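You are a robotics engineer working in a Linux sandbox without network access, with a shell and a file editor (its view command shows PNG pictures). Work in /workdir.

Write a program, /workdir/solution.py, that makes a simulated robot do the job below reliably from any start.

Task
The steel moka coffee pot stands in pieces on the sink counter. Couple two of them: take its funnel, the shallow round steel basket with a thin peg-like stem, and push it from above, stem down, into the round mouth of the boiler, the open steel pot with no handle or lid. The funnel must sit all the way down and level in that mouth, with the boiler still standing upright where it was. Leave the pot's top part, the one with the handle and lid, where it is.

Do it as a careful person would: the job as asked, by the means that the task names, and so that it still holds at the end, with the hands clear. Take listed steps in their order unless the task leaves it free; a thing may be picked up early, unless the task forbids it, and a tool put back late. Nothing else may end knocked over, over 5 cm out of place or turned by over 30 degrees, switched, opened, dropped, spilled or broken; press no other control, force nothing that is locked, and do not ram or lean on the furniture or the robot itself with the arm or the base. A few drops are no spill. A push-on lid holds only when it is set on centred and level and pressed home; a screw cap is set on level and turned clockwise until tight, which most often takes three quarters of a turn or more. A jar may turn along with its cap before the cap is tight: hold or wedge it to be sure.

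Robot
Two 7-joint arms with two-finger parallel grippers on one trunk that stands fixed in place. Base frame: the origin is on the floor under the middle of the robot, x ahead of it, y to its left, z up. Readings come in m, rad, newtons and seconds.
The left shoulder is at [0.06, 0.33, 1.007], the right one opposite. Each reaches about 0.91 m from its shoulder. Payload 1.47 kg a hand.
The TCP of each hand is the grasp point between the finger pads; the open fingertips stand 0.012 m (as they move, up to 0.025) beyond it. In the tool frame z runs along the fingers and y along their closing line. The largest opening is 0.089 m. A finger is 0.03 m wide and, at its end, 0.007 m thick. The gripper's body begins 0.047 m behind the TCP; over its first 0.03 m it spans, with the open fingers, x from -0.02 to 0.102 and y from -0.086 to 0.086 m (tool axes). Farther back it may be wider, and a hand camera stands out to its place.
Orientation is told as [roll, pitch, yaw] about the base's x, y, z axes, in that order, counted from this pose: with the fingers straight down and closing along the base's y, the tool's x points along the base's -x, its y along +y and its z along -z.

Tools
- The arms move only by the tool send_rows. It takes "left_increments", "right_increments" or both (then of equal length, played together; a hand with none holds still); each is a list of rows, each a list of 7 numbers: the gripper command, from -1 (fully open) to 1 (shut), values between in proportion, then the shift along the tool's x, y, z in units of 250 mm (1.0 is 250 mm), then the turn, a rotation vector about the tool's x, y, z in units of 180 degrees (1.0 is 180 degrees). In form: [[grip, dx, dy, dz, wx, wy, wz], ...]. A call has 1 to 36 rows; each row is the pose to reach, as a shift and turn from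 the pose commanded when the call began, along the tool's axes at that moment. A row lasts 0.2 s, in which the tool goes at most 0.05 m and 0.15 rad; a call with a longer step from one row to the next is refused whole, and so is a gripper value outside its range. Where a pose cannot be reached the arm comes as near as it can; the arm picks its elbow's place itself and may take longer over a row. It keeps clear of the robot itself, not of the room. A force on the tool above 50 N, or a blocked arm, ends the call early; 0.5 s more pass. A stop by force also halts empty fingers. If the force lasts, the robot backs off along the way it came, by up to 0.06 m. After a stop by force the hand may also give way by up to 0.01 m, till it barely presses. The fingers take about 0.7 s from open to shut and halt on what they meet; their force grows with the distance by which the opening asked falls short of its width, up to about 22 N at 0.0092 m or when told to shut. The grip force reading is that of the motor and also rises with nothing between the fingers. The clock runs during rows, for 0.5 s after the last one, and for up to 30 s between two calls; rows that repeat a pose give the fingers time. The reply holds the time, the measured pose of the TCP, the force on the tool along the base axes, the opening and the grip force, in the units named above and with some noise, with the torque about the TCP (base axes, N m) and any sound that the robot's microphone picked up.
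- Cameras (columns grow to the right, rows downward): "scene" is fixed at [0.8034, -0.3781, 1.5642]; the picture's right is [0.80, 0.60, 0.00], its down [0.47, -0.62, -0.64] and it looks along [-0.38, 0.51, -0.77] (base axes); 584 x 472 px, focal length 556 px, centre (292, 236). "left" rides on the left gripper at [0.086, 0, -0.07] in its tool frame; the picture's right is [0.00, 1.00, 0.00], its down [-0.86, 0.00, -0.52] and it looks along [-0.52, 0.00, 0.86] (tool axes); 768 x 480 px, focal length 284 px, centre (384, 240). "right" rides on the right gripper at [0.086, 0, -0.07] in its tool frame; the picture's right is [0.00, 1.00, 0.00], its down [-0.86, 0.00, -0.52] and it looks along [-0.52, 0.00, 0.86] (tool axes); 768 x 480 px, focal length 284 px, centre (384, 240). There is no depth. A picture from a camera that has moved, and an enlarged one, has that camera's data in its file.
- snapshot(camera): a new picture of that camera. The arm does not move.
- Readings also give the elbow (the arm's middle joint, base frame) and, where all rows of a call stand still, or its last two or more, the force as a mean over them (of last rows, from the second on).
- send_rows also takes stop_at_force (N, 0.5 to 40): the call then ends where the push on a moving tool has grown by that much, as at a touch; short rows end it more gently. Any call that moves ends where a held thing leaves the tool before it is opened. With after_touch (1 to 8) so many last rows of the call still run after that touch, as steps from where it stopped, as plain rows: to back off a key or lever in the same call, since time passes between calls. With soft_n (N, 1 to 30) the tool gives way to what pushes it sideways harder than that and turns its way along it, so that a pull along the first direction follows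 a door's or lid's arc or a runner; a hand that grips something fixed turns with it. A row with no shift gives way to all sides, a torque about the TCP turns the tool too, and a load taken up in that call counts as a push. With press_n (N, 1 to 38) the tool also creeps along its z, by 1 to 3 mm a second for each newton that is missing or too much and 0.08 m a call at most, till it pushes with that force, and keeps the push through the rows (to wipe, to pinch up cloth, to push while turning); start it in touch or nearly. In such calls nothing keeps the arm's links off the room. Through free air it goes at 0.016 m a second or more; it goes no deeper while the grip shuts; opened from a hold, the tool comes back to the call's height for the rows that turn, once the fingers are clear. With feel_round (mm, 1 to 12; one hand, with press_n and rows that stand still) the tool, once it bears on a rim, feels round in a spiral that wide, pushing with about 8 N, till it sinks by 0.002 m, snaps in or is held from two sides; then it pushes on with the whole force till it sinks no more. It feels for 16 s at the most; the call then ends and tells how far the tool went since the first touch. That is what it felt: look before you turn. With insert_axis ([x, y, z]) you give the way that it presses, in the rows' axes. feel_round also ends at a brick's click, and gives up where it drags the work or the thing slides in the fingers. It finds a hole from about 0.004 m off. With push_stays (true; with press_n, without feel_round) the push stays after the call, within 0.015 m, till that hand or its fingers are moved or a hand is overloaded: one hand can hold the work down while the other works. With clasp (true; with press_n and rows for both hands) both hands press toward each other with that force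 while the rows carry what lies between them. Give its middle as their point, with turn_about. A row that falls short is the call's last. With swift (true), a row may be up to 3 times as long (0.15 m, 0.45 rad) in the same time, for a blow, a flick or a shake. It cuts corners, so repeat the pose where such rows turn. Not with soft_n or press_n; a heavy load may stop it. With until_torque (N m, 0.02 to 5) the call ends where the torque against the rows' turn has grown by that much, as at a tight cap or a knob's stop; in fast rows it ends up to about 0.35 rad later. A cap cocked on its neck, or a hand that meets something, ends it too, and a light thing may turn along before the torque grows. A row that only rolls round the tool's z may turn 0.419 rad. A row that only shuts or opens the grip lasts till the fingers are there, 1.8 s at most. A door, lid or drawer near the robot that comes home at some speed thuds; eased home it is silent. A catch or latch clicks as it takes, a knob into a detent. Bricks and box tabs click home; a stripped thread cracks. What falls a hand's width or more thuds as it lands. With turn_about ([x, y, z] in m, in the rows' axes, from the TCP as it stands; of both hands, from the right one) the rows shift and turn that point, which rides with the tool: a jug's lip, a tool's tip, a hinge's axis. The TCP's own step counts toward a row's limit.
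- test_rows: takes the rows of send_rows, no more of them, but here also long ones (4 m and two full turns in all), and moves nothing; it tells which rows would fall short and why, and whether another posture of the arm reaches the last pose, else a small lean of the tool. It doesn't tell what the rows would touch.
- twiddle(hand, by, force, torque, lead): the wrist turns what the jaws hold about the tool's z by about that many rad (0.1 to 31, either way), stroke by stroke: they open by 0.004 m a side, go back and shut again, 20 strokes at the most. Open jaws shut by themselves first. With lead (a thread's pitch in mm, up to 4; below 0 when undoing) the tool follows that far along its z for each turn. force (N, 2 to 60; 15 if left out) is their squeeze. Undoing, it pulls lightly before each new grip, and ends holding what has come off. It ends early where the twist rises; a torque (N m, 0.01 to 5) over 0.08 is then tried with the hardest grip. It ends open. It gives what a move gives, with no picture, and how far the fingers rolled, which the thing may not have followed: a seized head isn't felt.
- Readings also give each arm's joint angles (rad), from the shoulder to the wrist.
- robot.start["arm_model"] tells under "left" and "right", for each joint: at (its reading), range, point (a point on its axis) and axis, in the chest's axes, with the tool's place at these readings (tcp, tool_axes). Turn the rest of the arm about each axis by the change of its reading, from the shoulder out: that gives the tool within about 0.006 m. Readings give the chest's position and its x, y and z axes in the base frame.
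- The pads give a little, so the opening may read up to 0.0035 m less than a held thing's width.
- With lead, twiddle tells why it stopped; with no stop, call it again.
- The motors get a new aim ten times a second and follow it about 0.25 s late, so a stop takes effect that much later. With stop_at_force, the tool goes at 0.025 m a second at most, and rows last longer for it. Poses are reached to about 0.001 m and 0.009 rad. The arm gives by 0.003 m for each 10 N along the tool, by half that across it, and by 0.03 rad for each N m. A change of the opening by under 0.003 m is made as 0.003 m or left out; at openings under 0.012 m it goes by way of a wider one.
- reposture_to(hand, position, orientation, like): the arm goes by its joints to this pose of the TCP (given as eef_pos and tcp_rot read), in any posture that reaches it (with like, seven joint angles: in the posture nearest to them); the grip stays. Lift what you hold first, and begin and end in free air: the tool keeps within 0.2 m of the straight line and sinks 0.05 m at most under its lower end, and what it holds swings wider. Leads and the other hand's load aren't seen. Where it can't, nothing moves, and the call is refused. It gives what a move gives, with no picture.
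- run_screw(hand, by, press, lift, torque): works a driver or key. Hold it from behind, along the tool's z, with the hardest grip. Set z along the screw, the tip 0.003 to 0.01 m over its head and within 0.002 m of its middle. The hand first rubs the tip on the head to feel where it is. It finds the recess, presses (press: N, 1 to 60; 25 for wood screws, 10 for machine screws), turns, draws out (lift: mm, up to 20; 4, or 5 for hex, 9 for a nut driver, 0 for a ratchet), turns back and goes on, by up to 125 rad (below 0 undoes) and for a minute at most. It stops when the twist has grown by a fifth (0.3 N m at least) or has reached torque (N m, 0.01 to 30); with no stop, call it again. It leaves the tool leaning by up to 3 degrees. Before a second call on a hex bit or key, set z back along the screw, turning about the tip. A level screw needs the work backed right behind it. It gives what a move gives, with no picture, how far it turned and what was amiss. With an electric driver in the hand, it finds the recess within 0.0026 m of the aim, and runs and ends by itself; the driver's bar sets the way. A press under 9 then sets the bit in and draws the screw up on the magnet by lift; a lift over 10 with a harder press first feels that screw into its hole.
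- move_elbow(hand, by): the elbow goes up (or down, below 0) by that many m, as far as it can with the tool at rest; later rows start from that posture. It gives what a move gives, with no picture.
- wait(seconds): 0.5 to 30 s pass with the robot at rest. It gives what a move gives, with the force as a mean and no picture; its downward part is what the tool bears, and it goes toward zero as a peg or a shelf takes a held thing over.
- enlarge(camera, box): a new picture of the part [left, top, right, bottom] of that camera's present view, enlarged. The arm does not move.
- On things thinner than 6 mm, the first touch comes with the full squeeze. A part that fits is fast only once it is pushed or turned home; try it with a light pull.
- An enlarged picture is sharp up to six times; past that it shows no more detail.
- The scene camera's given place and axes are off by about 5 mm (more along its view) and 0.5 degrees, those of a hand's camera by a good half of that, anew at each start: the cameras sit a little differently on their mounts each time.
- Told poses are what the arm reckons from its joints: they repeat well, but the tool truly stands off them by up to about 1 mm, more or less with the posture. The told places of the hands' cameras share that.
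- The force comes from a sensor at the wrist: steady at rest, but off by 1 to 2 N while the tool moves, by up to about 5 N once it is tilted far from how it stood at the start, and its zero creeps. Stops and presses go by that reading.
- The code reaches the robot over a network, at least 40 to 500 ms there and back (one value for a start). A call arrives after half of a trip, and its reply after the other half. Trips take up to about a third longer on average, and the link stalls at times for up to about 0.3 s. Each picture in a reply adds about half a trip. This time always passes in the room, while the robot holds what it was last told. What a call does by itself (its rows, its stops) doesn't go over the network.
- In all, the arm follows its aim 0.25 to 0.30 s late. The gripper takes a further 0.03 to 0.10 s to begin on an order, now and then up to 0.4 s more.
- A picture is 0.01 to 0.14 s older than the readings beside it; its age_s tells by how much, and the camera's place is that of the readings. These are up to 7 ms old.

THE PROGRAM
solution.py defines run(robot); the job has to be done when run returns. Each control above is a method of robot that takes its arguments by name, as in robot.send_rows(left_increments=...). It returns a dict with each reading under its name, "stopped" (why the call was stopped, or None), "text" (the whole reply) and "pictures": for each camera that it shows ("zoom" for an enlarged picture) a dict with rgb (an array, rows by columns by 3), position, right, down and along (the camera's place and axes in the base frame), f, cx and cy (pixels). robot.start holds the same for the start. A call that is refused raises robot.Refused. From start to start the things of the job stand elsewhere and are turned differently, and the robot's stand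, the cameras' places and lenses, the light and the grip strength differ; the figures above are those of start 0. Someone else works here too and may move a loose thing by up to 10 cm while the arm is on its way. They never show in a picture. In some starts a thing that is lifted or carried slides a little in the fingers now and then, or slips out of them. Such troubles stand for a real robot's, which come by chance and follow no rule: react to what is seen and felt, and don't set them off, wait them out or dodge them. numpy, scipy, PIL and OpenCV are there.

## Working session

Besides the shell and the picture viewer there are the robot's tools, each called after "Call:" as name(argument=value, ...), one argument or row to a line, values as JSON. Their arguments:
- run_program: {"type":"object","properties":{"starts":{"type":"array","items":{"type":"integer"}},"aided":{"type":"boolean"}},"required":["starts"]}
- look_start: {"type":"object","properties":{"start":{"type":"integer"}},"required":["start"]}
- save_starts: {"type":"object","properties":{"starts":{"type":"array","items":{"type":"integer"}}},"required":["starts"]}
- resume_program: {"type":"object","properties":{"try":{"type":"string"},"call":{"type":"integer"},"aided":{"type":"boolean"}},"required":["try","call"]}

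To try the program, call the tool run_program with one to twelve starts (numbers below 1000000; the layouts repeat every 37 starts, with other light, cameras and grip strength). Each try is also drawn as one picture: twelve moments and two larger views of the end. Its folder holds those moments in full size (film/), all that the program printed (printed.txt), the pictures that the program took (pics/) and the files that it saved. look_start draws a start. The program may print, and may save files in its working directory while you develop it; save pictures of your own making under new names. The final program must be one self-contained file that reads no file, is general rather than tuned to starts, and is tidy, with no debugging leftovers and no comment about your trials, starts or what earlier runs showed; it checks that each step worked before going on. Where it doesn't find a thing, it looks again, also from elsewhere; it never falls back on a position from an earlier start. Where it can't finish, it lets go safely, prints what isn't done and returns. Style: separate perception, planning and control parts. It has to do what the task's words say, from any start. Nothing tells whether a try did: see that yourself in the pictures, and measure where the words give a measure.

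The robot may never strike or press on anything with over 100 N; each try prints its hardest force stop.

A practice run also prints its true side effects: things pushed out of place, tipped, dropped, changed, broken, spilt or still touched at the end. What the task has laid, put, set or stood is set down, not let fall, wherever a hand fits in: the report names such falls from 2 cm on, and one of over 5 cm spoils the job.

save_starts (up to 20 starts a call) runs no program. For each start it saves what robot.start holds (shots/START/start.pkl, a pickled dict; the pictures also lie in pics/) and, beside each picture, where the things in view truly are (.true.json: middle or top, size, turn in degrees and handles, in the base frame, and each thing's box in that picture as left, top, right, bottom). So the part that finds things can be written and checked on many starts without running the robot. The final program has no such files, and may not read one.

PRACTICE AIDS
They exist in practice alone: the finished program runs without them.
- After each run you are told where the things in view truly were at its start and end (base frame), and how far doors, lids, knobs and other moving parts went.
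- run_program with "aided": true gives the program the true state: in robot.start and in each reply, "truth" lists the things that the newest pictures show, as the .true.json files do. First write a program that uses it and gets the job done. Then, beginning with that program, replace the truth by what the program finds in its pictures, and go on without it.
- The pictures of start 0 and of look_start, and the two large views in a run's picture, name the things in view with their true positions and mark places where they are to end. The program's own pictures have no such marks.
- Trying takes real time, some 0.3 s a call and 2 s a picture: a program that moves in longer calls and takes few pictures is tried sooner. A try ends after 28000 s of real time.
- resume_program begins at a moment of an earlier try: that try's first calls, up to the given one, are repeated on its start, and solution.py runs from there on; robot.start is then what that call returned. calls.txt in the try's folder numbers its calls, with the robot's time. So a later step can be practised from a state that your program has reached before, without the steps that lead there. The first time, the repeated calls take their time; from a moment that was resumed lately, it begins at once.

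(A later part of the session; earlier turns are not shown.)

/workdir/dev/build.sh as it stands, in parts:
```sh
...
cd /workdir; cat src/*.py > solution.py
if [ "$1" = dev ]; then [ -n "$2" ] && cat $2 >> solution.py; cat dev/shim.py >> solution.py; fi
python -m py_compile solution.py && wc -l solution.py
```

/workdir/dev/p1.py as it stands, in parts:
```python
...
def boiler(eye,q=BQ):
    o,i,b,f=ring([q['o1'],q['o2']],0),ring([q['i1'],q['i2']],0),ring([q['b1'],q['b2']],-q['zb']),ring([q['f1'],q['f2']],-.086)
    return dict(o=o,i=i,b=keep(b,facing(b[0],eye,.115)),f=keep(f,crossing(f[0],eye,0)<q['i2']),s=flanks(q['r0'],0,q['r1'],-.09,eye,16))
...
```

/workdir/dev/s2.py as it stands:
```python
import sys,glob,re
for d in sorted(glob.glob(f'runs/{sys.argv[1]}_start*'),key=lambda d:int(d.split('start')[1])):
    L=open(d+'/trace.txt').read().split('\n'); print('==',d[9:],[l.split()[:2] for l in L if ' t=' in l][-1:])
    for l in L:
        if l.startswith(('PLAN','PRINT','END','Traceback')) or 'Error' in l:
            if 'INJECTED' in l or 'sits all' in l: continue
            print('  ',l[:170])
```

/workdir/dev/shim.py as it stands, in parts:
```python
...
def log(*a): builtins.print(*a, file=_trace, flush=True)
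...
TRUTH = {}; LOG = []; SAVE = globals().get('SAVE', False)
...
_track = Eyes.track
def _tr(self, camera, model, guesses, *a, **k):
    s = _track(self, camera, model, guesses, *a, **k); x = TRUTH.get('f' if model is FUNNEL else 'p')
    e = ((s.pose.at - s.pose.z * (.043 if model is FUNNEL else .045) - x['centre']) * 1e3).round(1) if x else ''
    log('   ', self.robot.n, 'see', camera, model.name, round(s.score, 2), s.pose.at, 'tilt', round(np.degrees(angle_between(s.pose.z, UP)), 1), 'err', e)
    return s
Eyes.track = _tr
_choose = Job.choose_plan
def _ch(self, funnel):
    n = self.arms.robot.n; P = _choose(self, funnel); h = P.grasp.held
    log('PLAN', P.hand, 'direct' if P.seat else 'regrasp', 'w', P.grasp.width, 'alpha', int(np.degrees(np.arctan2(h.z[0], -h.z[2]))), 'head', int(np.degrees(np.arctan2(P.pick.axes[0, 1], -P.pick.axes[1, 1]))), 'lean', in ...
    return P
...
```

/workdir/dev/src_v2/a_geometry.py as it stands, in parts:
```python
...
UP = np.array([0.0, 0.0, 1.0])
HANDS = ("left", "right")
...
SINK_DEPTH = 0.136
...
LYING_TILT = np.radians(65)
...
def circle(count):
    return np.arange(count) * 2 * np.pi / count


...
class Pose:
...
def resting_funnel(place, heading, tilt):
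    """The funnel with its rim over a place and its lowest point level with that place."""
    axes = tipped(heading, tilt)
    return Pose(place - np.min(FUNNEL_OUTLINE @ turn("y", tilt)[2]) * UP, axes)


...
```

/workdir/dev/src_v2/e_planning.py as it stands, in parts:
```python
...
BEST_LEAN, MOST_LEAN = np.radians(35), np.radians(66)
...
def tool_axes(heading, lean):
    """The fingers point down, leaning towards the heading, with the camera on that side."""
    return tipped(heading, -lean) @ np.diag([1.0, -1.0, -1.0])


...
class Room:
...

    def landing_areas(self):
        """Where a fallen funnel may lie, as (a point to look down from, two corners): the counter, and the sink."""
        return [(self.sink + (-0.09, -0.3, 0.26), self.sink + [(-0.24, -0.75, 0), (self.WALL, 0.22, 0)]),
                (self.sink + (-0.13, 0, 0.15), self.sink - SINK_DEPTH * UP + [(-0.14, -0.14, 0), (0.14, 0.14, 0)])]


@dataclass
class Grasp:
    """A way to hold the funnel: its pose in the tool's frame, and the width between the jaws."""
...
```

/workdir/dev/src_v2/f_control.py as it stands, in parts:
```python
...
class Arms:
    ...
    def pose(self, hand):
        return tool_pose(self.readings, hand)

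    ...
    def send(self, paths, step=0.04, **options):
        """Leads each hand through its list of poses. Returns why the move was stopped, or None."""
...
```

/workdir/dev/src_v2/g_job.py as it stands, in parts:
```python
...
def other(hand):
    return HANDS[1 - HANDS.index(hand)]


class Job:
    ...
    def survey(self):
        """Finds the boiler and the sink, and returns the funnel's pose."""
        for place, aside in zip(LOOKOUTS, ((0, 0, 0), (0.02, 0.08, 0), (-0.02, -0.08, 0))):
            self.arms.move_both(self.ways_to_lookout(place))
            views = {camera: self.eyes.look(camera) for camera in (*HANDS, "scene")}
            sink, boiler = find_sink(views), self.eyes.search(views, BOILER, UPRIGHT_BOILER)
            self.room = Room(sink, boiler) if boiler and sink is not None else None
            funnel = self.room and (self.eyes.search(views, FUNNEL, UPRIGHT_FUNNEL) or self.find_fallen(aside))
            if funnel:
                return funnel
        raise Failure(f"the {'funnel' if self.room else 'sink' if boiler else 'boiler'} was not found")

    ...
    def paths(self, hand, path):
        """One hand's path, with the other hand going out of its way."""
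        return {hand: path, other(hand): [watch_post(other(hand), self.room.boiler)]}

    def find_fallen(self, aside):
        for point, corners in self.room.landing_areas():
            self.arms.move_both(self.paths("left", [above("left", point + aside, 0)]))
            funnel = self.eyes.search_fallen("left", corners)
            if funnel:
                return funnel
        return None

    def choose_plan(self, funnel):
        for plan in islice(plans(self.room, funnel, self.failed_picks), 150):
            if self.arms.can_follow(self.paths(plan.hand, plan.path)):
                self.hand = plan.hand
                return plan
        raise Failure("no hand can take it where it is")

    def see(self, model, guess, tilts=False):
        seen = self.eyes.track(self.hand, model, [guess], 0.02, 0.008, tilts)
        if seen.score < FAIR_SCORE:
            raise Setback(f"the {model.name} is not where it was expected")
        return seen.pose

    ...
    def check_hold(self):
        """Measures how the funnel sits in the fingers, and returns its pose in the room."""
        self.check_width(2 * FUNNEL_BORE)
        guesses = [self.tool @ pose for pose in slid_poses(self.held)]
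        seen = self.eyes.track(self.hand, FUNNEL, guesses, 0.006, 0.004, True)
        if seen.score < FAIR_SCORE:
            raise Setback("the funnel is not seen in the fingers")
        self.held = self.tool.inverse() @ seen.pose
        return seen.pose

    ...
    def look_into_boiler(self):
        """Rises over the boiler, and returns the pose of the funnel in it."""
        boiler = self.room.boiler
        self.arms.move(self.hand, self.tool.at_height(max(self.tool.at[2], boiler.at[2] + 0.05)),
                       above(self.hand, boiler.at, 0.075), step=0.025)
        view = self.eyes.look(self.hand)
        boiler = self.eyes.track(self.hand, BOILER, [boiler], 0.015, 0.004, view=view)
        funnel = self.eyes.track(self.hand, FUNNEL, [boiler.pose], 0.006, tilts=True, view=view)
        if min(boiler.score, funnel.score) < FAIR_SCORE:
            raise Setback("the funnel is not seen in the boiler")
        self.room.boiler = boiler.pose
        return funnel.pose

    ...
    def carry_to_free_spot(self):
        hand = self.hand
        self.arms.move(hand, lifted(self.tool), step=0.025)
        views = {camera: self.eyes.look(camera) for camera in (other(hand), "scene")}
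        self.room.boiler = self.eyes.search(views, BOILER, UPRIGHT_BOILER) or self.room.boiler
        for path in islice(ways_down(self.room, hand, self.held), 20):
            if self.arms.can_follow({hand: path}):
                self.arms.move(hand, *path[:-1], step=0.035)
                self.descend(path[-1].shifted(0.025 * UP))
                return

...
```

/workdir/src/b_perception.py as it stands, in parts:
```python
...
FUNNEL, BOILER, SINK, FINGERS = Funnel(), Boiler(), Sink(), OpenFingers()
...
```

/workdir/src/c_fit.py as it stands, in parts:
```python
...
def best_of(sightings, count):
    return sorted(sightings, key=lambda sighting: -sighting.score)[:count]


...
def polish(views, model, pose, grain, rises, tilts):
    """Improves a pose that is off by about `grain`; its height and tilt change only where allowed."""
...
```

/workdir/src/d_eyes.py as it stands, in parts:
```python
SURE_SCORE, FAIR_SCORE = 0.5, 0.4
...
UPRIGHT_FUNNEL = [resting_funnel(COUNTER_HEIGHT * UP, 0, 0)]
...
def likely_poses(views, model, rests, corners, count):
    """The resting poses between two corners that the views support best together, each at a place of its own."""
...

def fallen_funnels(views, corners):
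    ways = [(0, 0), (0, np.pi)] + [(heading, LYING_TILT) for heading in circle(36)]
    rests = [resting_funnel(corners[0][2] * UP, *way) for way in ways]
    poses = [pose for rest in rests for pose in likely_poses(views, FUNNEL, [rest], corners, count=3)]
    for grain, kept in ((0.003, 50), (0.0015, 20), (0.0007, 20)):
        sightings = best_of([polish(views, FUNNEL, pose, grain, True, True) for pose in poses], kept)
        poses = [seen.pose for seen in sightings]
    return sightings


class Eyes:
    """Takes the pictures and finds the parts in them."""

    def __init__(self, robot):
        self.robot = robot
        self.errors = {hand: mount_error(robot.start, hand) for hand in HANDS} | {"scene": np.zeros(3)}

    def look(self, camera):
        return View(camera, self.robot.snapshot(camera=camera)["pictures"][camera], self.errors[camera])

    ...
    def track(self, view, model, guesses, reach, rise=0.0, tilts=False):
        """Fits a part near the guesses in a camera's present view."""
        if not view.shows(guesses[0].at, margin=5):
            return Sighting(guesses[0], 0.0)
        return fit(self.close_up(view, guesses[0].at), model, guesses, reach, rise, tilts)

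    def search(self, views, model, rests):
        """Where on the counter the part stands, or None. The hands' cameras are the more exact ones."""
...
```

View /workdir/m.png

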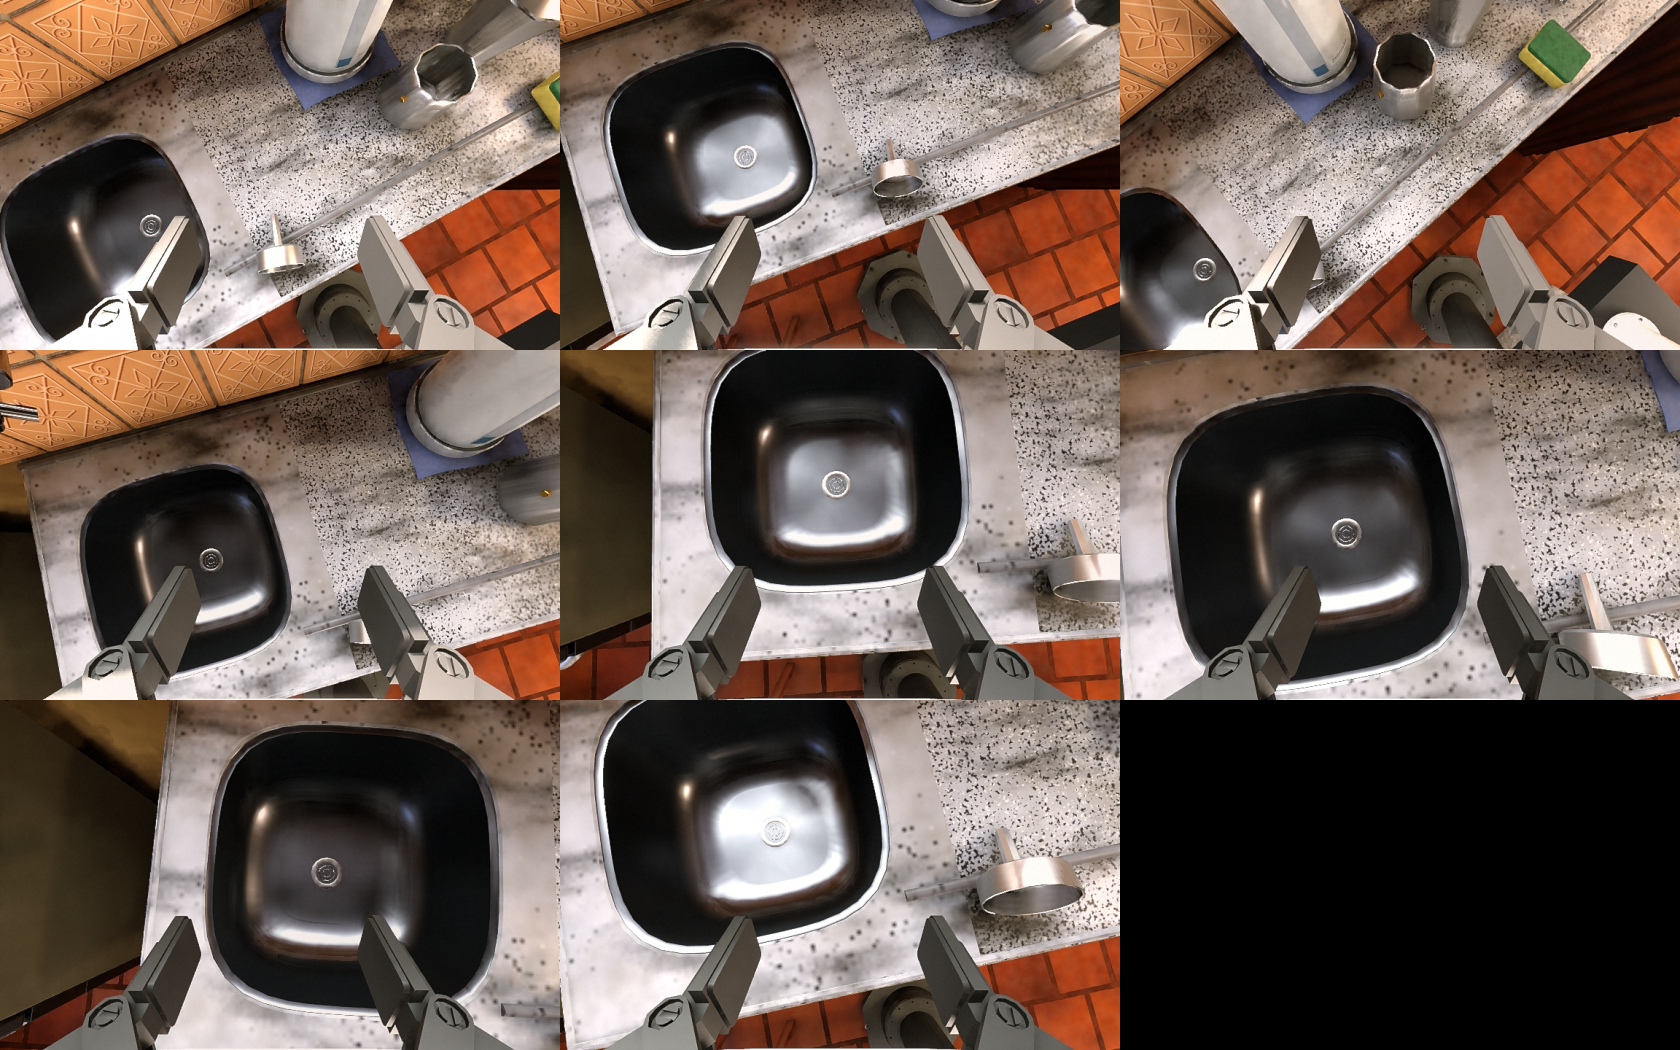

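```bash
cd /workdir; cat > dev/sub.py <<'E'
def sub(f,a,b):
    f='/workdir/'+f; s=open(f).read(); assert s.count(a)==1,(f,a,s.count(a)); open(f,'w').write(s.replace(a,b))
E
python - <<'E'
exec(open('dev/sub.py').read())
s=open('src/d_eyes.py').read(); a=s.index('def fallen_funnels'); b=s.index('class Eyes')
open('src/d_eyes.py','w').write(s[:a]+'''def fit_fallen_funnel(views, corners):
    """The funnel, standing or lying on the level area between two corners, as one camera saw it from several places."""
    ways = [(0, 0), (0, np.pi)] + [(heading, LYING_TILT) for heading in circle(36)]
    rests = [resting_funnel(corners[0][2] * UP, *way) for way in ways]
    poses = [pose for rest in rests for pose in likely_poses(views, FUNNEL, [rest], corners, count=3)]
    for grain, count in ((0.003, 40), (0.0015, 12), (0.0007, 1)):
        sightings = best_of([polish(views, FUNNEL, pose, grain, True, True) for pose in poses], count)
        poses = [seen.pose for seen in sightings]
    return sightings[0]


'''+s[b:])
s=open('src/e_planning.py').read(); a=s.index('    def landing_areas'); b=s.index('@dataclass\nclass Grasp')
open('src/e_planning.py','w').write(s[:a]+'''    def landing_areas(self, aside):
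        """Where a fallen funnel may lie, as (poses to look down from, two corners): the counter, and the sink."""
        counter = [(-0.2, -0.45, 0.27), (-0.14, -0.3, 0.27), (-0.2, -0.15, 0.25)], [(-0.24, -0.75, 0), (0.24, 0.22, 0)]
        sink = ([(-0.06, -0.09, 0.13), (-0.15, 0, 0.15), (-0.07, 0.08, 0.13)],
                [(-0.14, -0.14, -SINK_DEPTH), (0.14, 0.14, -SINK_DEPTH)])
        for points, corners in (counter, sink):
            yield [Pose(point + aside, tool_axes(0, BEST_LEAN)) for point in self.sink + points], self.sink + corners


'''+s[b:])
g='src/g_job.py'
sub(g,'''            views = {camera: self.eyes.look(camera) for camera in (*HANDS, "scene")}
''','''            views = [self.eyes.look(camera) for camera in (*HANDS, "scene")]
''')
sub(g,'''            funnel = self.room and (self.eyes.search(views, FUNNEL, UPRIGHT_FUNNEL) or self.find_fallen(aside))
''','''            funnel = self.room and (self.find_standing(views) or self.find_fallen(aside))
''')
s=open(g).read(); a=s.index('    def find_fallen'); b=s.index('    def choose_plan')
open(g,'w').write(s[:a]+'''    def find_standing(self, views):
        """The quick search from afar, which is not trusted once a grasp has failed."""
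        return None if self.failed_picks else self.eyes.search(views, FUNNEL, UPRIGHT_FUNNEL)

    def find_fallen(self, aside):
        sightings = []
        for tools, corners in self.room.landing_areas(aside):
            sightings.append(fit_fallen_funnel([self.look_from(tool) for tool in tools], corners))
        seen = best_of(sightings, 1)[0]
        return seen.pose if seen.score > FAIR_SCORE else None

    def look_from(self, tool):
        self.arms.send(self.paths("left", [tool]))
        return self.eyes.look("left")

'''+s[b:])
sub(g,'self.eyes.track(self.hand, model, [guess], 0.02, 0.008, tilts)','self.eyes.track(self.eyes.look(self.hand), model, [guess], 0.02, 0.008, tilts)')
sub(g,'self.eyes.track(self.hand, FUNNEL, guesses, 0.006, 0.004, True)','self.eyes.track(self.eyes.look(self.hand), FUNNEL, guesses, 0.006, 0.004, True)')
sub(g,'self.eyes.track(self.hand, BOILER, [boiler], 0.015, 0.004, view=view)','self.eyes.track(view, BOILER, [boiler], 0.015, 0.004)')
sub(g,'self.eyes.track(self.hand, FUNNEL, [boiler.pose], 0.006, tilts=True, view=view)','self.eyes.track(view, FUNNEL, [boiler.pose], 0.006, tilts=True)')
sub(g,'''views = {camera: self.eyes.look(camera) for camera in (other(hand), "scene")}''','''views = [self.eyes.look(camera) for camera in (other(hand), "scene")]''')
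sub('dev/shim.py','''def _tr(self, camera, model, guesses, *a, **k):
    s = _track(self, camera, model, guesses, *a, **k);''','''def _tr(self, view, model, guesses, *a, **k):
    s = _track(self, view, model, guesses, *a, **k); camera = view.camera;''')
sub('dev/shim.py','''_choose = Job''','''_fff = fit_fallen_funnel
def fit_fallen_funnel(views, corners):
    s = _fff(views, corners); log('FALLEN', round(s.score, 2), s.pose.at, 'tilt', round(np.degrees(s.pose.tilt)), 'err', int(1e3 * np.linalg.norm(s.pose.at - .043 * s.pose.z - TRUTH['f']['centre']))); return s
_choose = Job''')
sub('dev/s2.py',"('PLAN',","('PLAN','FALLEN',")
E
cat > dev/x6.py <<'E'

SAVE = True
_insert = Job.insert
def _drop(self, *a):
    Job.insert = _insert
E
sed -n '4,11p' dev/x8.py >> dev/x6.py; cat dev/x6.py | tail -9; echo "Job.insert = _drop" >> dev/x6.py; dev/build.sh dev dev/x6.py
```

```text
    Job.insert = _insert
    arms = self.arms; s = arms.robot.start
    rng = np.random.default_rng(int(abs(s["left_eef_pos"][0] * 1e4 + s["right_eef_pos"][2] * 1e6)))
    t = self.tool; at = t.at * [1, 1, 0]; u = rng.random()
    if self.hand == "left" and u < 0.4: at = (self.room.sink + [rng.uniform(-.09, .05), rng.uniform(-.14, -.0), 0]) * [1, 1, 0]
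    elif u > .75: at = (at + self.room.boiler.at * [1, 1, 0]) / 2
    arms.send({self.hand: [t.shifted(at - t.at * [1, 1, 0]), Pose(at + (0.95 + (rng.uniform(0.01, .1) if u < .75 else .1)) * UP, Rotation.from_rotvec(rng.normal(0, .15, 3)).as_matrix() @ t.axes)]})
    arms.grip(self.hand, OPEN); arms.robot.wait(seconds=2)
    raise Setback("INJECTED DROP")
1095 solution.py
```

Call:
run_program(
  starts=[130,131,132,134,137,138,139,141],
  aided=true,
)

```text
start 130: the program ran to its end; ended at 239 s after 155 calls; force stops 0; side effects: none; picture: runs/023_start130/film.png
truly, at the start (base frame, m): moka funnel middle [0.66, 0.069, 0.893], turned 5.0 degrees; sponge middle [0.581, -0.379, 0.87]; moka pot middle [0.693, -0.107, 0.895], turned -154.0 degrees; moka lid middle [0.75, -0.3, 0.976], turned to -0.0 degrees (shut 0.0, open 100.0)
truly, at the end (base frame, m): moka funnel middle [0.694, -0.107, 0.897], turned 115.0 degrees; sponge middle [0.581, -0.379, 0.87]; moka lid middle [0.75, -0.3, 0.976], turned to -0.0 degrees (shut 0.0, open 100.0); moka pot middle [0.693, -0.107, 0.895], turned -154.0 degrees; moka top middle [0.775, -0.3, 0.909], turned 0.0 degrees
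truly, parts that move: moka lid turns from 0 (shut) to 100 (open) degrees: -0 at the start, -0 to -0 on the way, -0 at the end; kettle switch turns from 0 (shut) to 14 (open) degrees: 0 at the start, 0 to 0 on the way, 0 at the end; kettle lid turns from 0 (shut) to 82 (open) degrees: -0 at the start, -0 to -0 on the way, -0 at the end

start 131: the program ran to its end; ended at 471 s after 341 calls; force stops 0; side effects: none; picture: runs/023_start131/film.png
truly, at the start (base frame, m): moka funnel middle [0.668, -0.034, 0.893], turned -69.0 degrees; sponge middle [0.631, -0.529, 0.87]
truly, at the end (base frame, m): moka funnel middle [0.786, 0.005, 0.874], turned -82.0 degrees; moka pot top [0.762, -0.298, 0.854], turned -179.0 degrees
truly, parts that move: moka lid turns from 0 (shut) to 100 (open) degrees: -0 at the start, -0 to -0 on the way, -0 at the end; kettle lid turns from 0 (shut) to 82 (open) degrees: -0 at the start, -0 to -0 on the way, -0 at the end; kettle switch turns from 0 (shut) to 14 (open) degrees: 0 at the start, 0 to 0 on the way, 0 at the end; sink tap turns from 0 (shut) to 120 (open) degrees: 0 at the start, 0 to 0 on the way, 0 at the end

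start 132: the program ran to its end; ended at 272 s after 156 calls; force stops 0; side effects: none; picture: runs/023_start132/film.png
truly, at the start (base frame, m): moka funnel middle [0.85, 0.102, 0.893], turned -89.0 degrees; moka pot top [0.617, -0.216, 0.854], turned 22.0 degrees; moka pot middle [0.617, -0.216, 0.895], turned 22.0 degrees; burner cap middle [0.535, 0.95, 0.877], turned -90.0 degrees; copper kettle lid middle [0.75, 0.945, 1.027], turned 30.0 degrees; sponge middle [0.531, -0.479, 0.87]; front right burner knob middle [0.396, 0.885, 0.785], turned to 0.0 degrees (shut 0.0, open 160.0); copper kettle middle [0.737, 0.937, 1.001], turned 30.0 degrees; right pan support middle [0.647, 0.953, 0.877], turned -90.0 degrees; moka lid middle [0.7, -0.4, 0.976], turned to -0.0 degrees (shut 0.0, open 100.0)
truly, at the end (base frame, m): moka funnel middle [0.617, -0.217, 0.897], turned -139.0 degrees; moka pot top [0.617, -0.216, 0.854], turned 22.0 degrees; moka pot middle [0.617, -0.216, 0.895], turned 22.0 degrees; moka lid middle [0.7, -0.4, 0.976], turned to -0.0 degrees (shut 0.0, open 100.0); sponge middle [0.531, -0.479, 0.87]; kettle lid middle [0.834, -0.178, 1.065], turned to -0.0 degrees (shut 0.0, open 82.0); moka top middle [0.725, -0.4, 0.909], turned 0.0 degrees
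truly, parts that move: front right burner knob turns from 0 (shut) to 160 (open) degrees: 0 at the start, 0 to 0 on the way, 0 at the end; moka lid turns from 0 (shut) to 100 (open) degrees: -0 at the start, -0 to -0 on the way, -0 at the end; kettle lid turns from 0 (shut) to 82 (open) degrees: -0 at the start, -0 to -0 on the way, -0 at the end; kettle switch turns from 0 (shut) to 14 (open) degrees: 0 at the start, 0 to 0 on the way, 0 at the end; sink tap turns from 0 (shut) to 120 (open) degrees: 0 at the start, 0 to 0 on the way, 0 at the end

start 134: the program ran to its end; ended at 242 s after 150 calls; force stops 0; side effects: moka funnel on the floor; picture: runs/023_start134/film.png
truly, at the start (base frame, m): moka funnel middle [0.642, 0.052, 0.893], turned 1.0 degrees; sponge middle [0.581, -0.379, 0.87]; moka pot middle [0.682, -0.117, 0.895], turned 155.0 degrees; moka lid middle [0.75, -0.3, 0.976], turned to -0.0 degrees (shut 0.0, open 100.0)
truly, at the end (base frame, m): sponge middle [0.581, -0.379, 0.87]; moka lid middle [0.75, -0.3, 0.976], turned to -0.0 degrees (shut 0.0, open 100.0); moka pot middle [0.682, -0.117, 0.895], turned 155.0 degrees; moka top middle [0.775, -0.3, 0.909], turned 0.0 degrees
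truly, parts that move: moka lid turns from 0 (shut) to 100 (open) degrees: -0 at the start, -0 to -0 on the way, -0 at the end; kettle switch turns from 0 (shut) to 14 (open) degrees: 0 at the start, 0 to 0 on the way, 0 at the end; sink tap turns from 0 (shut) to 120 (open) degrees: 0 at the start, 0 to 0 on the way, 0 at the end

start 137: the program ran to its end; ended at 309 s after 185 calls; force stops 0; side effects: none; picture: runs/023_start137/film.png
truly, at the start (base frame, m): moka funnel middle [0.708, 0.238, 0.893], turned 41.0 degrees; moka pot middle [0.708, 0.045, 0.895], turned -72.0 degrees
truly, at the end (base frame, m): moka funnel middle [0.773, 0.251, 0.888], turned 30.0 degrees; sponge middle [0.631, -0.329, 0.87]; moka lid middle [0.8, -0.25, 0.976], turned to -0.0 degrees (shut 0.0, open 100.0)
truly, parts that move: moka lid turns from 0 (shut) to 100 (open) degrees: -0 at the start, -0 to -0 on the way, -0 at the end; kettle lid turns from 0 (shut) to 82 (open) degrees: -0 at the start, -0 to -0 on the way, -0 at the end; kettle switch turns from 0 (shut) to 14 (open) degrees: 0 at the start, 0 to 0 on the way, 0 at the end

start 138: the program ran to its end; ended at 156 s after 100 calls; force stops 0; side effects: none; picture: runs/023_start138/film.png
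truly, at the start (base frame, m): moka funnel middle [0.673, 0.112, 0.893], turned 15.0 degrees; moka pot middle [0.702, -0.072, 0.895], turned 104.0 degrees; sponge middle [0.581, -0.479, 0.87]; moka lid middle [0.75, -0.4, 0.976], turned to -0.0 degrees (shut 0.0, open 100.0); moka top middle [0.775, -0.4, 0.909], turned 0.0 degrees
truly, at the end (base frame, m): moka funnel middle [0.703, -0.071, 0.897], turned -17.0 degrees; moka lid middle [0.75, -0.4, 0.976], turned to -0.0 degrees (shut 0.0, open 100.0); sponge middle [0.581, -0.479, 0.87]; moka pot middle [0.702, -0.072, 0.895], turned 104.0 degrees
truly, parts that move: moka lid turns from 0 (shut) to 100 (open) degrees: -0 at the start, -0 to -0 on the way, -0 at the end; kettle switch turns from 0 (shut) to 14 (open) degrees: 0 at the start, 0 to 0 on the way, 0 at the end

start 139: the program ran to its end; ended at 518 s after 357 calls; force stops 0; side effects: none; picture: runs/023_start139/film.png
truly, at the start (base frame, m): moka funnel middle [0.733, 0.108, 0.893], turned 41.0 degrees; moka pot middle [0.6, -0.073, 0.895], turned 70.0 degrees; moka lid middle [0.65, -0.4, 0.976], turned to -0.0 degrees (shut 0.0, open 100.0); sponge middle [0.481, -0.479, 0.87]; kettle lid middle [0.784, -0.178, 1.065], turned to -0.0 degrees (shut 0.0, open 82.0); moka top middle [0.675, -0.4, 0.909], turned 0.0 degrees; electric kettle middle [0.789, -0.205, 0.966], turned -80.0 degrees; kettle base middle [0.782, -0.174, 0.862], turned -80.0 degrees; blue cloth middle [0.78, -0.175, 0.851], its own corners [[0.677, -0.275, 0.851], [0.874, -0.28, 0.851], [0.88, -0.082, 0.853], [0.683, -0.076, 0.851]], 100% lying open; kettle switch middle [0.802, -0.277, 0.889], turned to 0.0 degrees (shut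 0.0, open 14.0)
truly, at the end (base frame, m): moka funnel middle [0.723, -0.043, 0.874], turned -110.0 degrees; moka lid middle [0.65, -0.4, 0.976], turned to -0.0 degrees (shut 0.0, open 100.0); kettle lid middle [0.784, -0.179, 1.065], turned to -0.0 degrees (shut 0.0, open 82.0); sponge middle [0.481, -0.479, 0.87]; moka pot middle [0.6, -0.073, 0.895], turned 70.0 degrees; moka top middle [0.675, -0.4, 0.909], turned 0.0 degrees; electric kettle middle [0.788, -0.205, 0.966], turned -80.0 degrees
truly, parts that move: moka lid turns from 0 (shut) to 100 (open) degrees: -0 at the start, -0 to -0 on the way, -0 at the end; kettle lid turns from 0 (shut) to 82 (open) degrees: -0 at the start, -0 to -0 on the way, -0 at the end; kettle switch turns from 0 (shut) to 14 (open) degrees: 0 at the start, 0 to 0 on the way, 0 at the end; sink tap turns from 0 (shut) to 120 (open) degrees: 0 at the start, 0 to 0 on the way, 0 at the end

start 141: the program ran to its end; ended at 379 s after 227 calls; force stops 0; side effects: none; picture: runs/023_start141/film.png
truly, at the start (base frame, m): moka funnel middle [0.595, 0.02, 0.893], turned -70.0 degrees; moka pot middle [0.432, -0.042, 0.895], turned 163.0 degrees; kettle lid middle [0.634, -0.228, 1.065], turned to -0.0 degrees (shut 0.0, open 82.0); sink tap middle [0.653, 0.31, 1.053], turned to 0.0 degrees (shut 0.0, open 120.0); electric kettle middle [0.639, -0.255, 0.966], turned -80.0 degrees; moka lid middle [0.5, -0.45, 0.976], turned to -0.0 degrees (shut 0.0, open 100.0); kettle base middle [0.632, -0.224, 0.862], turned -80.0 degrees; blue cloth middle [0.63, -0.225, 0.851], its own corners [[0.527, -0.325, 0.851], [0.724, -0.33, 0.851], [0.73, -0.132, 0.853], [0.533, -0.126, 0.851]], 100%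 lying open; moka top middle [0.525, -0.45, 0.909], turned 0.0 degrees
truly, at the end (base frame, m): moka funnel middle [0.431, -0.04, 0.897], turned -83.0 degrees; kettle lid middle [0.634, -0.228, 1.065], turned to -0.0 degrees (shut 0.0, open 82.0); sink tap middle [0.653, 0.31, 1.053], turned to 0.0 degrees (shut 0.0, open 120.0); moka lid middle [0.5, -0.45, 0.976], turned to -0.0 degrees (shut 0.0, open 100.0); electric kettle middle [0.639, -0.255, 0.966], turned -80.0 degrees; moka top middle [0.525, -0.45, 0.909], turned 0.0 degrees; moka pot middle [0.432, -0.042, 0.895], turned 163.0 degrees; kettle switch middle [0.652, -0.327, 0.889], turned to 0.0 degrees (shut 0.0, open 14.0); kettle base middle [0.632, -0.224, 0.862], turned -80.0 degrees; blue cloth middle [0.63, -0.225, 0.851], its own corners [[0.527, -0.325, 0.851], [0.724, -0.33, 0.851], [0.73, -0.132, 0.853], [0.533, -0.126, 0.851]], 100% lying open; sponge middle [0.331, -0.529, 0.87]; kettle base plug middle [0.738, -0.51, 1.0], turned -90.0 degrees
truly, parts that move: kettle lid turns from 0 (shut) to 82 (open) degrees: -0 at the start, -0 to -0 on the way, -0 at the end; sink tap turns from 0 (shut) to 120 (open) degrees: 0 at the start, 0 to 0 on the way, 0 at the end; moka lid turns from 0 (shut) to 100 (open) degrees: -0 at the start, -0 to -0 on the way, -0 at the end; kettle switch turns from 0 (shut) to 14 (open) degrees: 0 at the start, 0 to 0 on the way, 0 at the end
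```

```bash
cd /workdir; python dev/s2.py 023 | cut -c1-200
```

```text
== start130 [['155', 't=239.0']]
   PLAN right direct w 0.069 alpha 35 head 29 lean 35 slant 0 tests 1 at [ 0.56 -0.03  0.94] f[0.66, 0.069, 0.893] t0
   FALLEN 0.64 [0.78   0.0317 0.8891] tilt 66 err 3
   FALLEN 0.34 [0.6195 0.4376 0.7323] tilt 74 err 468
   PLAN left regrasp w 0.025 alpha 45 head -49 lean 27 slant -23 tests 1 at [ 0.68 -0.07  0.89] f[0.749, 0.004, 0.874] t65
   FALLEN 0.64 [0.7087 0.1514 0.8903] tilt 66 err 2
   FALLEN 0.35 [0.6238 0.4355 0.7397] tilt 80 err 339
   PLAN left direct w 0.069 alpha 35 head 164 lean -31 slant 0 tests 1 at [0.61 0.05 0.89] f[0.746, 0.139, 0.874] t65
   END f[0.694, -0.107, 0.897] t0 p[0.693, -0.107, 0.895] t0
== start131 [['341', 't=471.2']]
   PLAN right direct w 0.069 alpha 35 head 29 lean 35 slant 0 tests 1 at [0.53 0.02 0.94] f[0.668, -0.034, 0.893] t0
   FALLEN 0.5 [ 0.7369 -0.2154  0.8923] tilt 65 err 1
   FALLEN 0.33 [0.8469 0.4081 0.7822] tilt 59 err 582
   PLAN right regrasp w 0.069 alpha 100 head -59 lean 35 slant 0 tests 1 at [ 0.59 -0.17  0.89] f[0.719, -0.182, 0.874] t65
   PRINT Looking again, as a move was stopped: stopped in row 5 (right hand): the held thing left the tool; the commanded pose is now the measured one.
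   FALLEN 0.81 [ 0.822  -0.1824  0.89  ] tilt 65 err 2
   FALLEN 0.32 [0.6952 0.1886 0.7178] tilt 155 err 387
   PLAN right regrasp w 0.025 alpha 45 head 3 lean 40 slant 24 tests 1 at [ 0.68 -0.14  0.89] f[0.821, -0.143, 0.874] t65
   FALLEN 0.66 [0.746  0.0066 0.8907] tilt 64 err 2
   FALLEN 0.33 [0.7084 0.2122 0.7597] tilt 72 err 245
   PLAN right direct w 0.069 alpha 35 head 177 lean -28 slant 0 tests 1 at [0.6  0.05 0.89] f[0.786, 0.005, 0.874] t64
   PRINT Looking again, as the right hand fell short of its aim.
   FALLEN 0.6 [0.7454 0.007  0.8915] tilt 63 err 3
   FALLEN 0.3 [0.8563 0.4118 0.7664] tilt 52 err 403
   PLAN right direct w 0.069 alpha 35 head 178 lean -27 slant 0 tests 1 at [0.6  0.05 0.89] f[0.786, 0.005, 0.874] t64
   PRINT Looking again, as the right hand fell short of its aim.
   FALLEN 0.58 [0.7461 0.0077 0.8899] tilt 63 err 4
   FALLEN 0.33 [0.8536 0.4104 0.7751] tilt 58 err 396
   PLAN right direct w 0.069 alpha 35 head 178 lean -28 slant 0 tests 1 at [0.6  0.05 0.89] f[0.786, 0.005, 0.874] t64
   PRINT Looking again, as the right hand fell short of its aim.
   FALLEN 0.57 [0.7453 0.0072 0.8916] tilt 63 err 3
   FALLEN 0.31 [0.6722 0.2838 0.7444] tilt 80 err 321
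   PLAN right direct w 0.069 alpha 35 head 178 lean -28 slant 0 tests 1 at [0.6  0.05 0.89] f[0.786, 0.005, 0.874] t64
   PRINT Looking again, as the right hand fell short of its aim.
   FALLEN 0.54 [0.7445 0.0063 0.8938] tilt 64 err 3
   FALLEN 0.33 [0.8873 0.1615 0.7394] tilt 78 err 260
   PLAN right direct w 0.069 alpha 35 head 178 lean -29 slant 0 tests 1 at [0.6  0.05 0.89] f[0.786, 0.005, 0.874] t64
   PRINT Looking again, as the right hand fell short of its aim.
   PRINT Not done: the funnel is not seated in the boiler, as several attempts did not get it there.
   END f[0.786, 0.005, 0.874] t64 p[0.762, -0.298, 0.895] t0
== start132 [['156', 't=271.6']]
   PLAN left direct w 0.069 alpha 40 head -15 lean 40 slant 0 tests 1 at [0.8  0.1  0.93] f[0.85, 0.102, 0.893] t0
   FALLEN 0.35 [ 0.6175 -0.2115  0.9432] tilt 16 err 545
   FALLEN 0.74 [0.731  0.3029 0.7567] tilt 65 err 2
   PLAN left regrasp w 0.069 alpha 100 head 15 lean 35 slant 0 tests 1 at [0.68 0.3  0.76] f[0.696, 0.292, 0.738] t65
   FALLEN 0.65 [0.6568 0.0029 0.8899] tilt 66 err 1
   FALLEN 0.31 [0.6104 0.2514 0.7363] tilt 60 err 292
   PLAN right direct w 0.069 alpha 35 head 171 lean -30 slant 0 tests 1 at [0.61 0.   0.89] f[0.696, -0.003, 0.874] t65
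   END f[0.617, -0.217, 0.897] t0 p[0.617, -0.216, 0.895] t0
== start134 [['150', 't=241.7']]
   PLAN right direct w 0.069 alpha 35 head 29 lean 35 slant 0 tests 1 at [ 0.55 -0.05  0.94] f[0.642, 0.052, 0.893] t0
   FALLEN 0.37 [ 0.6848 -0.1106  0.9443] tilt 12 err 1476
   FALLEN 0.35 [0.8035 0.5685 0.7748] tilt 59 err 1906
   FALLEN 0.34 [0.5172 0.3057 0.8864] tilt 68 err 1670
   FALLEN 0.39 [0.8255 0.5607 0.7752] tilt 56 err 1910
   FALLEN 0.45 [ 0.6845 -0.1109  0.9419] tilt 9 err 1477
   FALLEN 0.33 [0.8139 0.5844 0.7436] tilt 67 err 1913
   PRINT Not done: the funnel is not seated in the boiler, as it stays high in the boiler's mouth when pushed.
   END f[-0.18, -0.931, 0.024] t65 p[0.682, -0.117, 0.895] t0
== start137 [['185', 't=309.0']]
   PLAN left direct w 0.069 alpha 35 head -15 lean 35 slant 0 tests 1 at [0.56 0.09 0.94] f[0.708, 0.238, 0.893] t0
   FALLEN 0.74 [0.6698 0.1318 0.8515] tilt 175 err 2
   FALLEN 0.33 [0.819 0.598 0.742] tilt 74 err 551
   PLAN left regrasp w 0.0126 alpha -140 head -29 lean 37 slant 4 tests 1 at [ 0.53 -0.02  0.85] f[0.675, 0.134, 0.896] t175
   FALLEN 0.32 [0.78   0.2174 0.8863] tilt 64 err 21
   FALLEN 0.34 [0.8038 0.5998 0.7796] tilt 66 err 335
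   FALLEN 0.34 [0.7147 0.0479 0.9471] tilt 17 err 220
   FALLEN 0.37 [0.7023 0.4201 0.744 ] tilt 69 err 250
   FALLEN 0.34 [0.7184 0.0349 0.9192] tilt 47 err 243
   FALLEN 0.31 [0.7403 0.5432 0.7468] tilt 24 err 359
   PRINT Not done: the funnel is not seated in the boiler, as the funnel was not found.
   END f[0.773, 0.251, 0.888] t97 p[0.708, 0.045, 0.895] t0
== start138 [['100', 't=155.8']]
   PLAN left direct w 0.069 alpha 35 head -15 lean 35 slant 0 tests 1 at [0.58 0.11 0.94] f[0.673, 0.112, 0.893] t0
   FALLEN 0.43 [ 0.7078 -0.0708  0.9374] tilt 15 err 424
   FALLEN 0.77 [0.6738 0.3481 0.7556] tilt 65 err 1
   PLAN left direct w 0.069 alpha 35 head 81 lean -29 slant 0 tests 1 at [0.58 0.35 0.76] f[0.667, 0.31, 0.738] t65
   END f[0.703, -0.071, 0.897] t0 p[0.702, -0.072, 0.895] t0
== start139 [['357', 't=518.3']]
   PLAN left direct w 0.069 alpha 35 head -15 lean 35 slant 0 tests 1 at [0.73 0.1  0.94] f[0.733, 0.108, 0.893] t0
   PRINT Looking again, as a move was stopped: stopped in row 6 (left hand): the held thing left the tool; the commanded pose is now the measured one.
   FALLEN 0.72 [0.6629 0.0978 0.8886] tilt 64 err 4
   FALLEN 0.35 [0.5555 0.2657 0.7554] tilt 74 err 254
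   PLAN left direct w 0.069 alpha 35 head -154 lean -28 slant 0 tests 1 at [0.66 0.09 0.89] f[0.697, 0.113, 0.874] t65
   PRINT Looking again, as a move was stopped: stopped in row 5 (left hand): the held thing left the tool; the commanded pose is now the measured one.
   FALLEN 0.69 [0.6426 0.079  0.8906] tilt 65 err 2
   FALLEN 0.36 [0.7275 0.4602 0.7636] tilt 45 err 361
   PLAN left direct w 0.069 alpha 35 head -142 lean -29 slant 0 tests 1 at [0.64 0.08 0.89] f[0.674, 0.101, 0.874] t65
   FALLEN 0.44 [ 0.5997 -0.0675  0.9436] tilt 15 err 512
   FALLEN 0.59 [0.7202 0.435  0.7577] tilt 64 err 2
   PLAN left regrasp w 0.069 alpha 105 head 76 lean 40 slant 13 tests 1 at [0.72 0.43 0.76] f[0.716, 0.395, 0.738] t64
   FALLEN 0.59 [0.7044 0.0179 0.8885] tilt 64 err 4
   FALLEN 0.31 [0.5526 0.2605 0.7501] tilt 70 err 348
   PLAN left direct w 0.069 alpha 35 head 103 lean -28 slant 0 tests 1 at [0.7  0.02 0.89] f[0.714, -0.021, 0.874] t65
   PRINT Looking again, as the funnel does not go into the boiler.
   FALLEN 0.67 [0.6902 0.0756 0.8905] tilt 65 err 2
   FALLEN 0.34 [0.5566 0.2642 0.7527] tilt 72 err 306
   PLAN left direct w 0.069 alpha 35 head 140 lean -30 slant 0 tests 1 at [0.69 0.07 0.89] f[0.721, 0.049, 0.874] t65
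   PRINT Looking again, as a move was stopped: stopped in row 5 (left hand): the held thing left the tool; the commanded pose is now the measured one.
   FALLEN 0.72 [ 0.6977 -0.069   0.8871] tilt 66 err 5
   FALLEN 0.32 [0.5546 0.2598 0.7515] tilt 65 err 375
   PRINT Not done: the funnel is not seated in the boiler, as no hand can take it where it is.
   END f[0.723, -0.043, 0.874] t65 p[0.6, -0.073, 0.895] t0
== start141 [['227', 't=378.5']]
   PLAN left direct w 0.069 alpha 35 head -30 lean 35 slant 0 tests 1 at [0.74 0.07 0.94] f[0.595, 0.02, 0.893] t0
   FALLEN 0.4 [ 0.427  -0.0359  0.9494] tilt 11 err 315
   FALLEN 0.77 [0.454  0.2319 0.8008] tilt 1 err 1
   PLAN left direct w 0.069 alpha 29 head -36 lean 30 slant 0 tests 1 at [0.6  0.28 0.8 ] f[0.454, 0.232, 0.757] t0
   PRINT Looking again, as a move was stopped: stopped in row 6 (left hand): the held thing left the tool; the commanded pose is now the measured one.
   FALLEN 0.39 [ 0.429  -0.0363  0.9472] tilt 13 err 411
   FALLEN 0.69 [0.4272 0.3201 0.7572] tilt 64 err 0
   PLAN left regrasp w 0.069 alpha -40 head 11 lean 24 slant 0 tests 1 at [0.57 0.37 0.76] f[0.465, 0.328, 0.738] t65
   PRINT Looking again, as the left hand fell short of its aim.
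   FALLEN 0.4 [ 0.4301 -0.0362  0.9473] tilt 14 err 411
   FALLEN 0.67 [0.4269 0.3204 0.7565] tilt 65 err 0
   PLAN left regrasp w 0.069 alpha -59 head 11 lean 4 slant 0 tests 1 at [0.57 0.37 0.76] f[0.465, 0.328, 0.738] t65
   FALLEN 0.7 [ 0.5635 -0.004   0.891 ] tilt 66 err 1
   FALLEN 0.4 [0.5774 0.4092 0.7672] tilt 47 err 423
   PLAN right direct w 0.069 alpha 55 head 148 lean -11 slant 0 tests 1 at [0.71 0.04 0.89] f[0.596, -0.023, 0.874] t65
   END f[0.431, -0.04, 0.897] t0 p[0.432, -0.042, 0.895] t0
```

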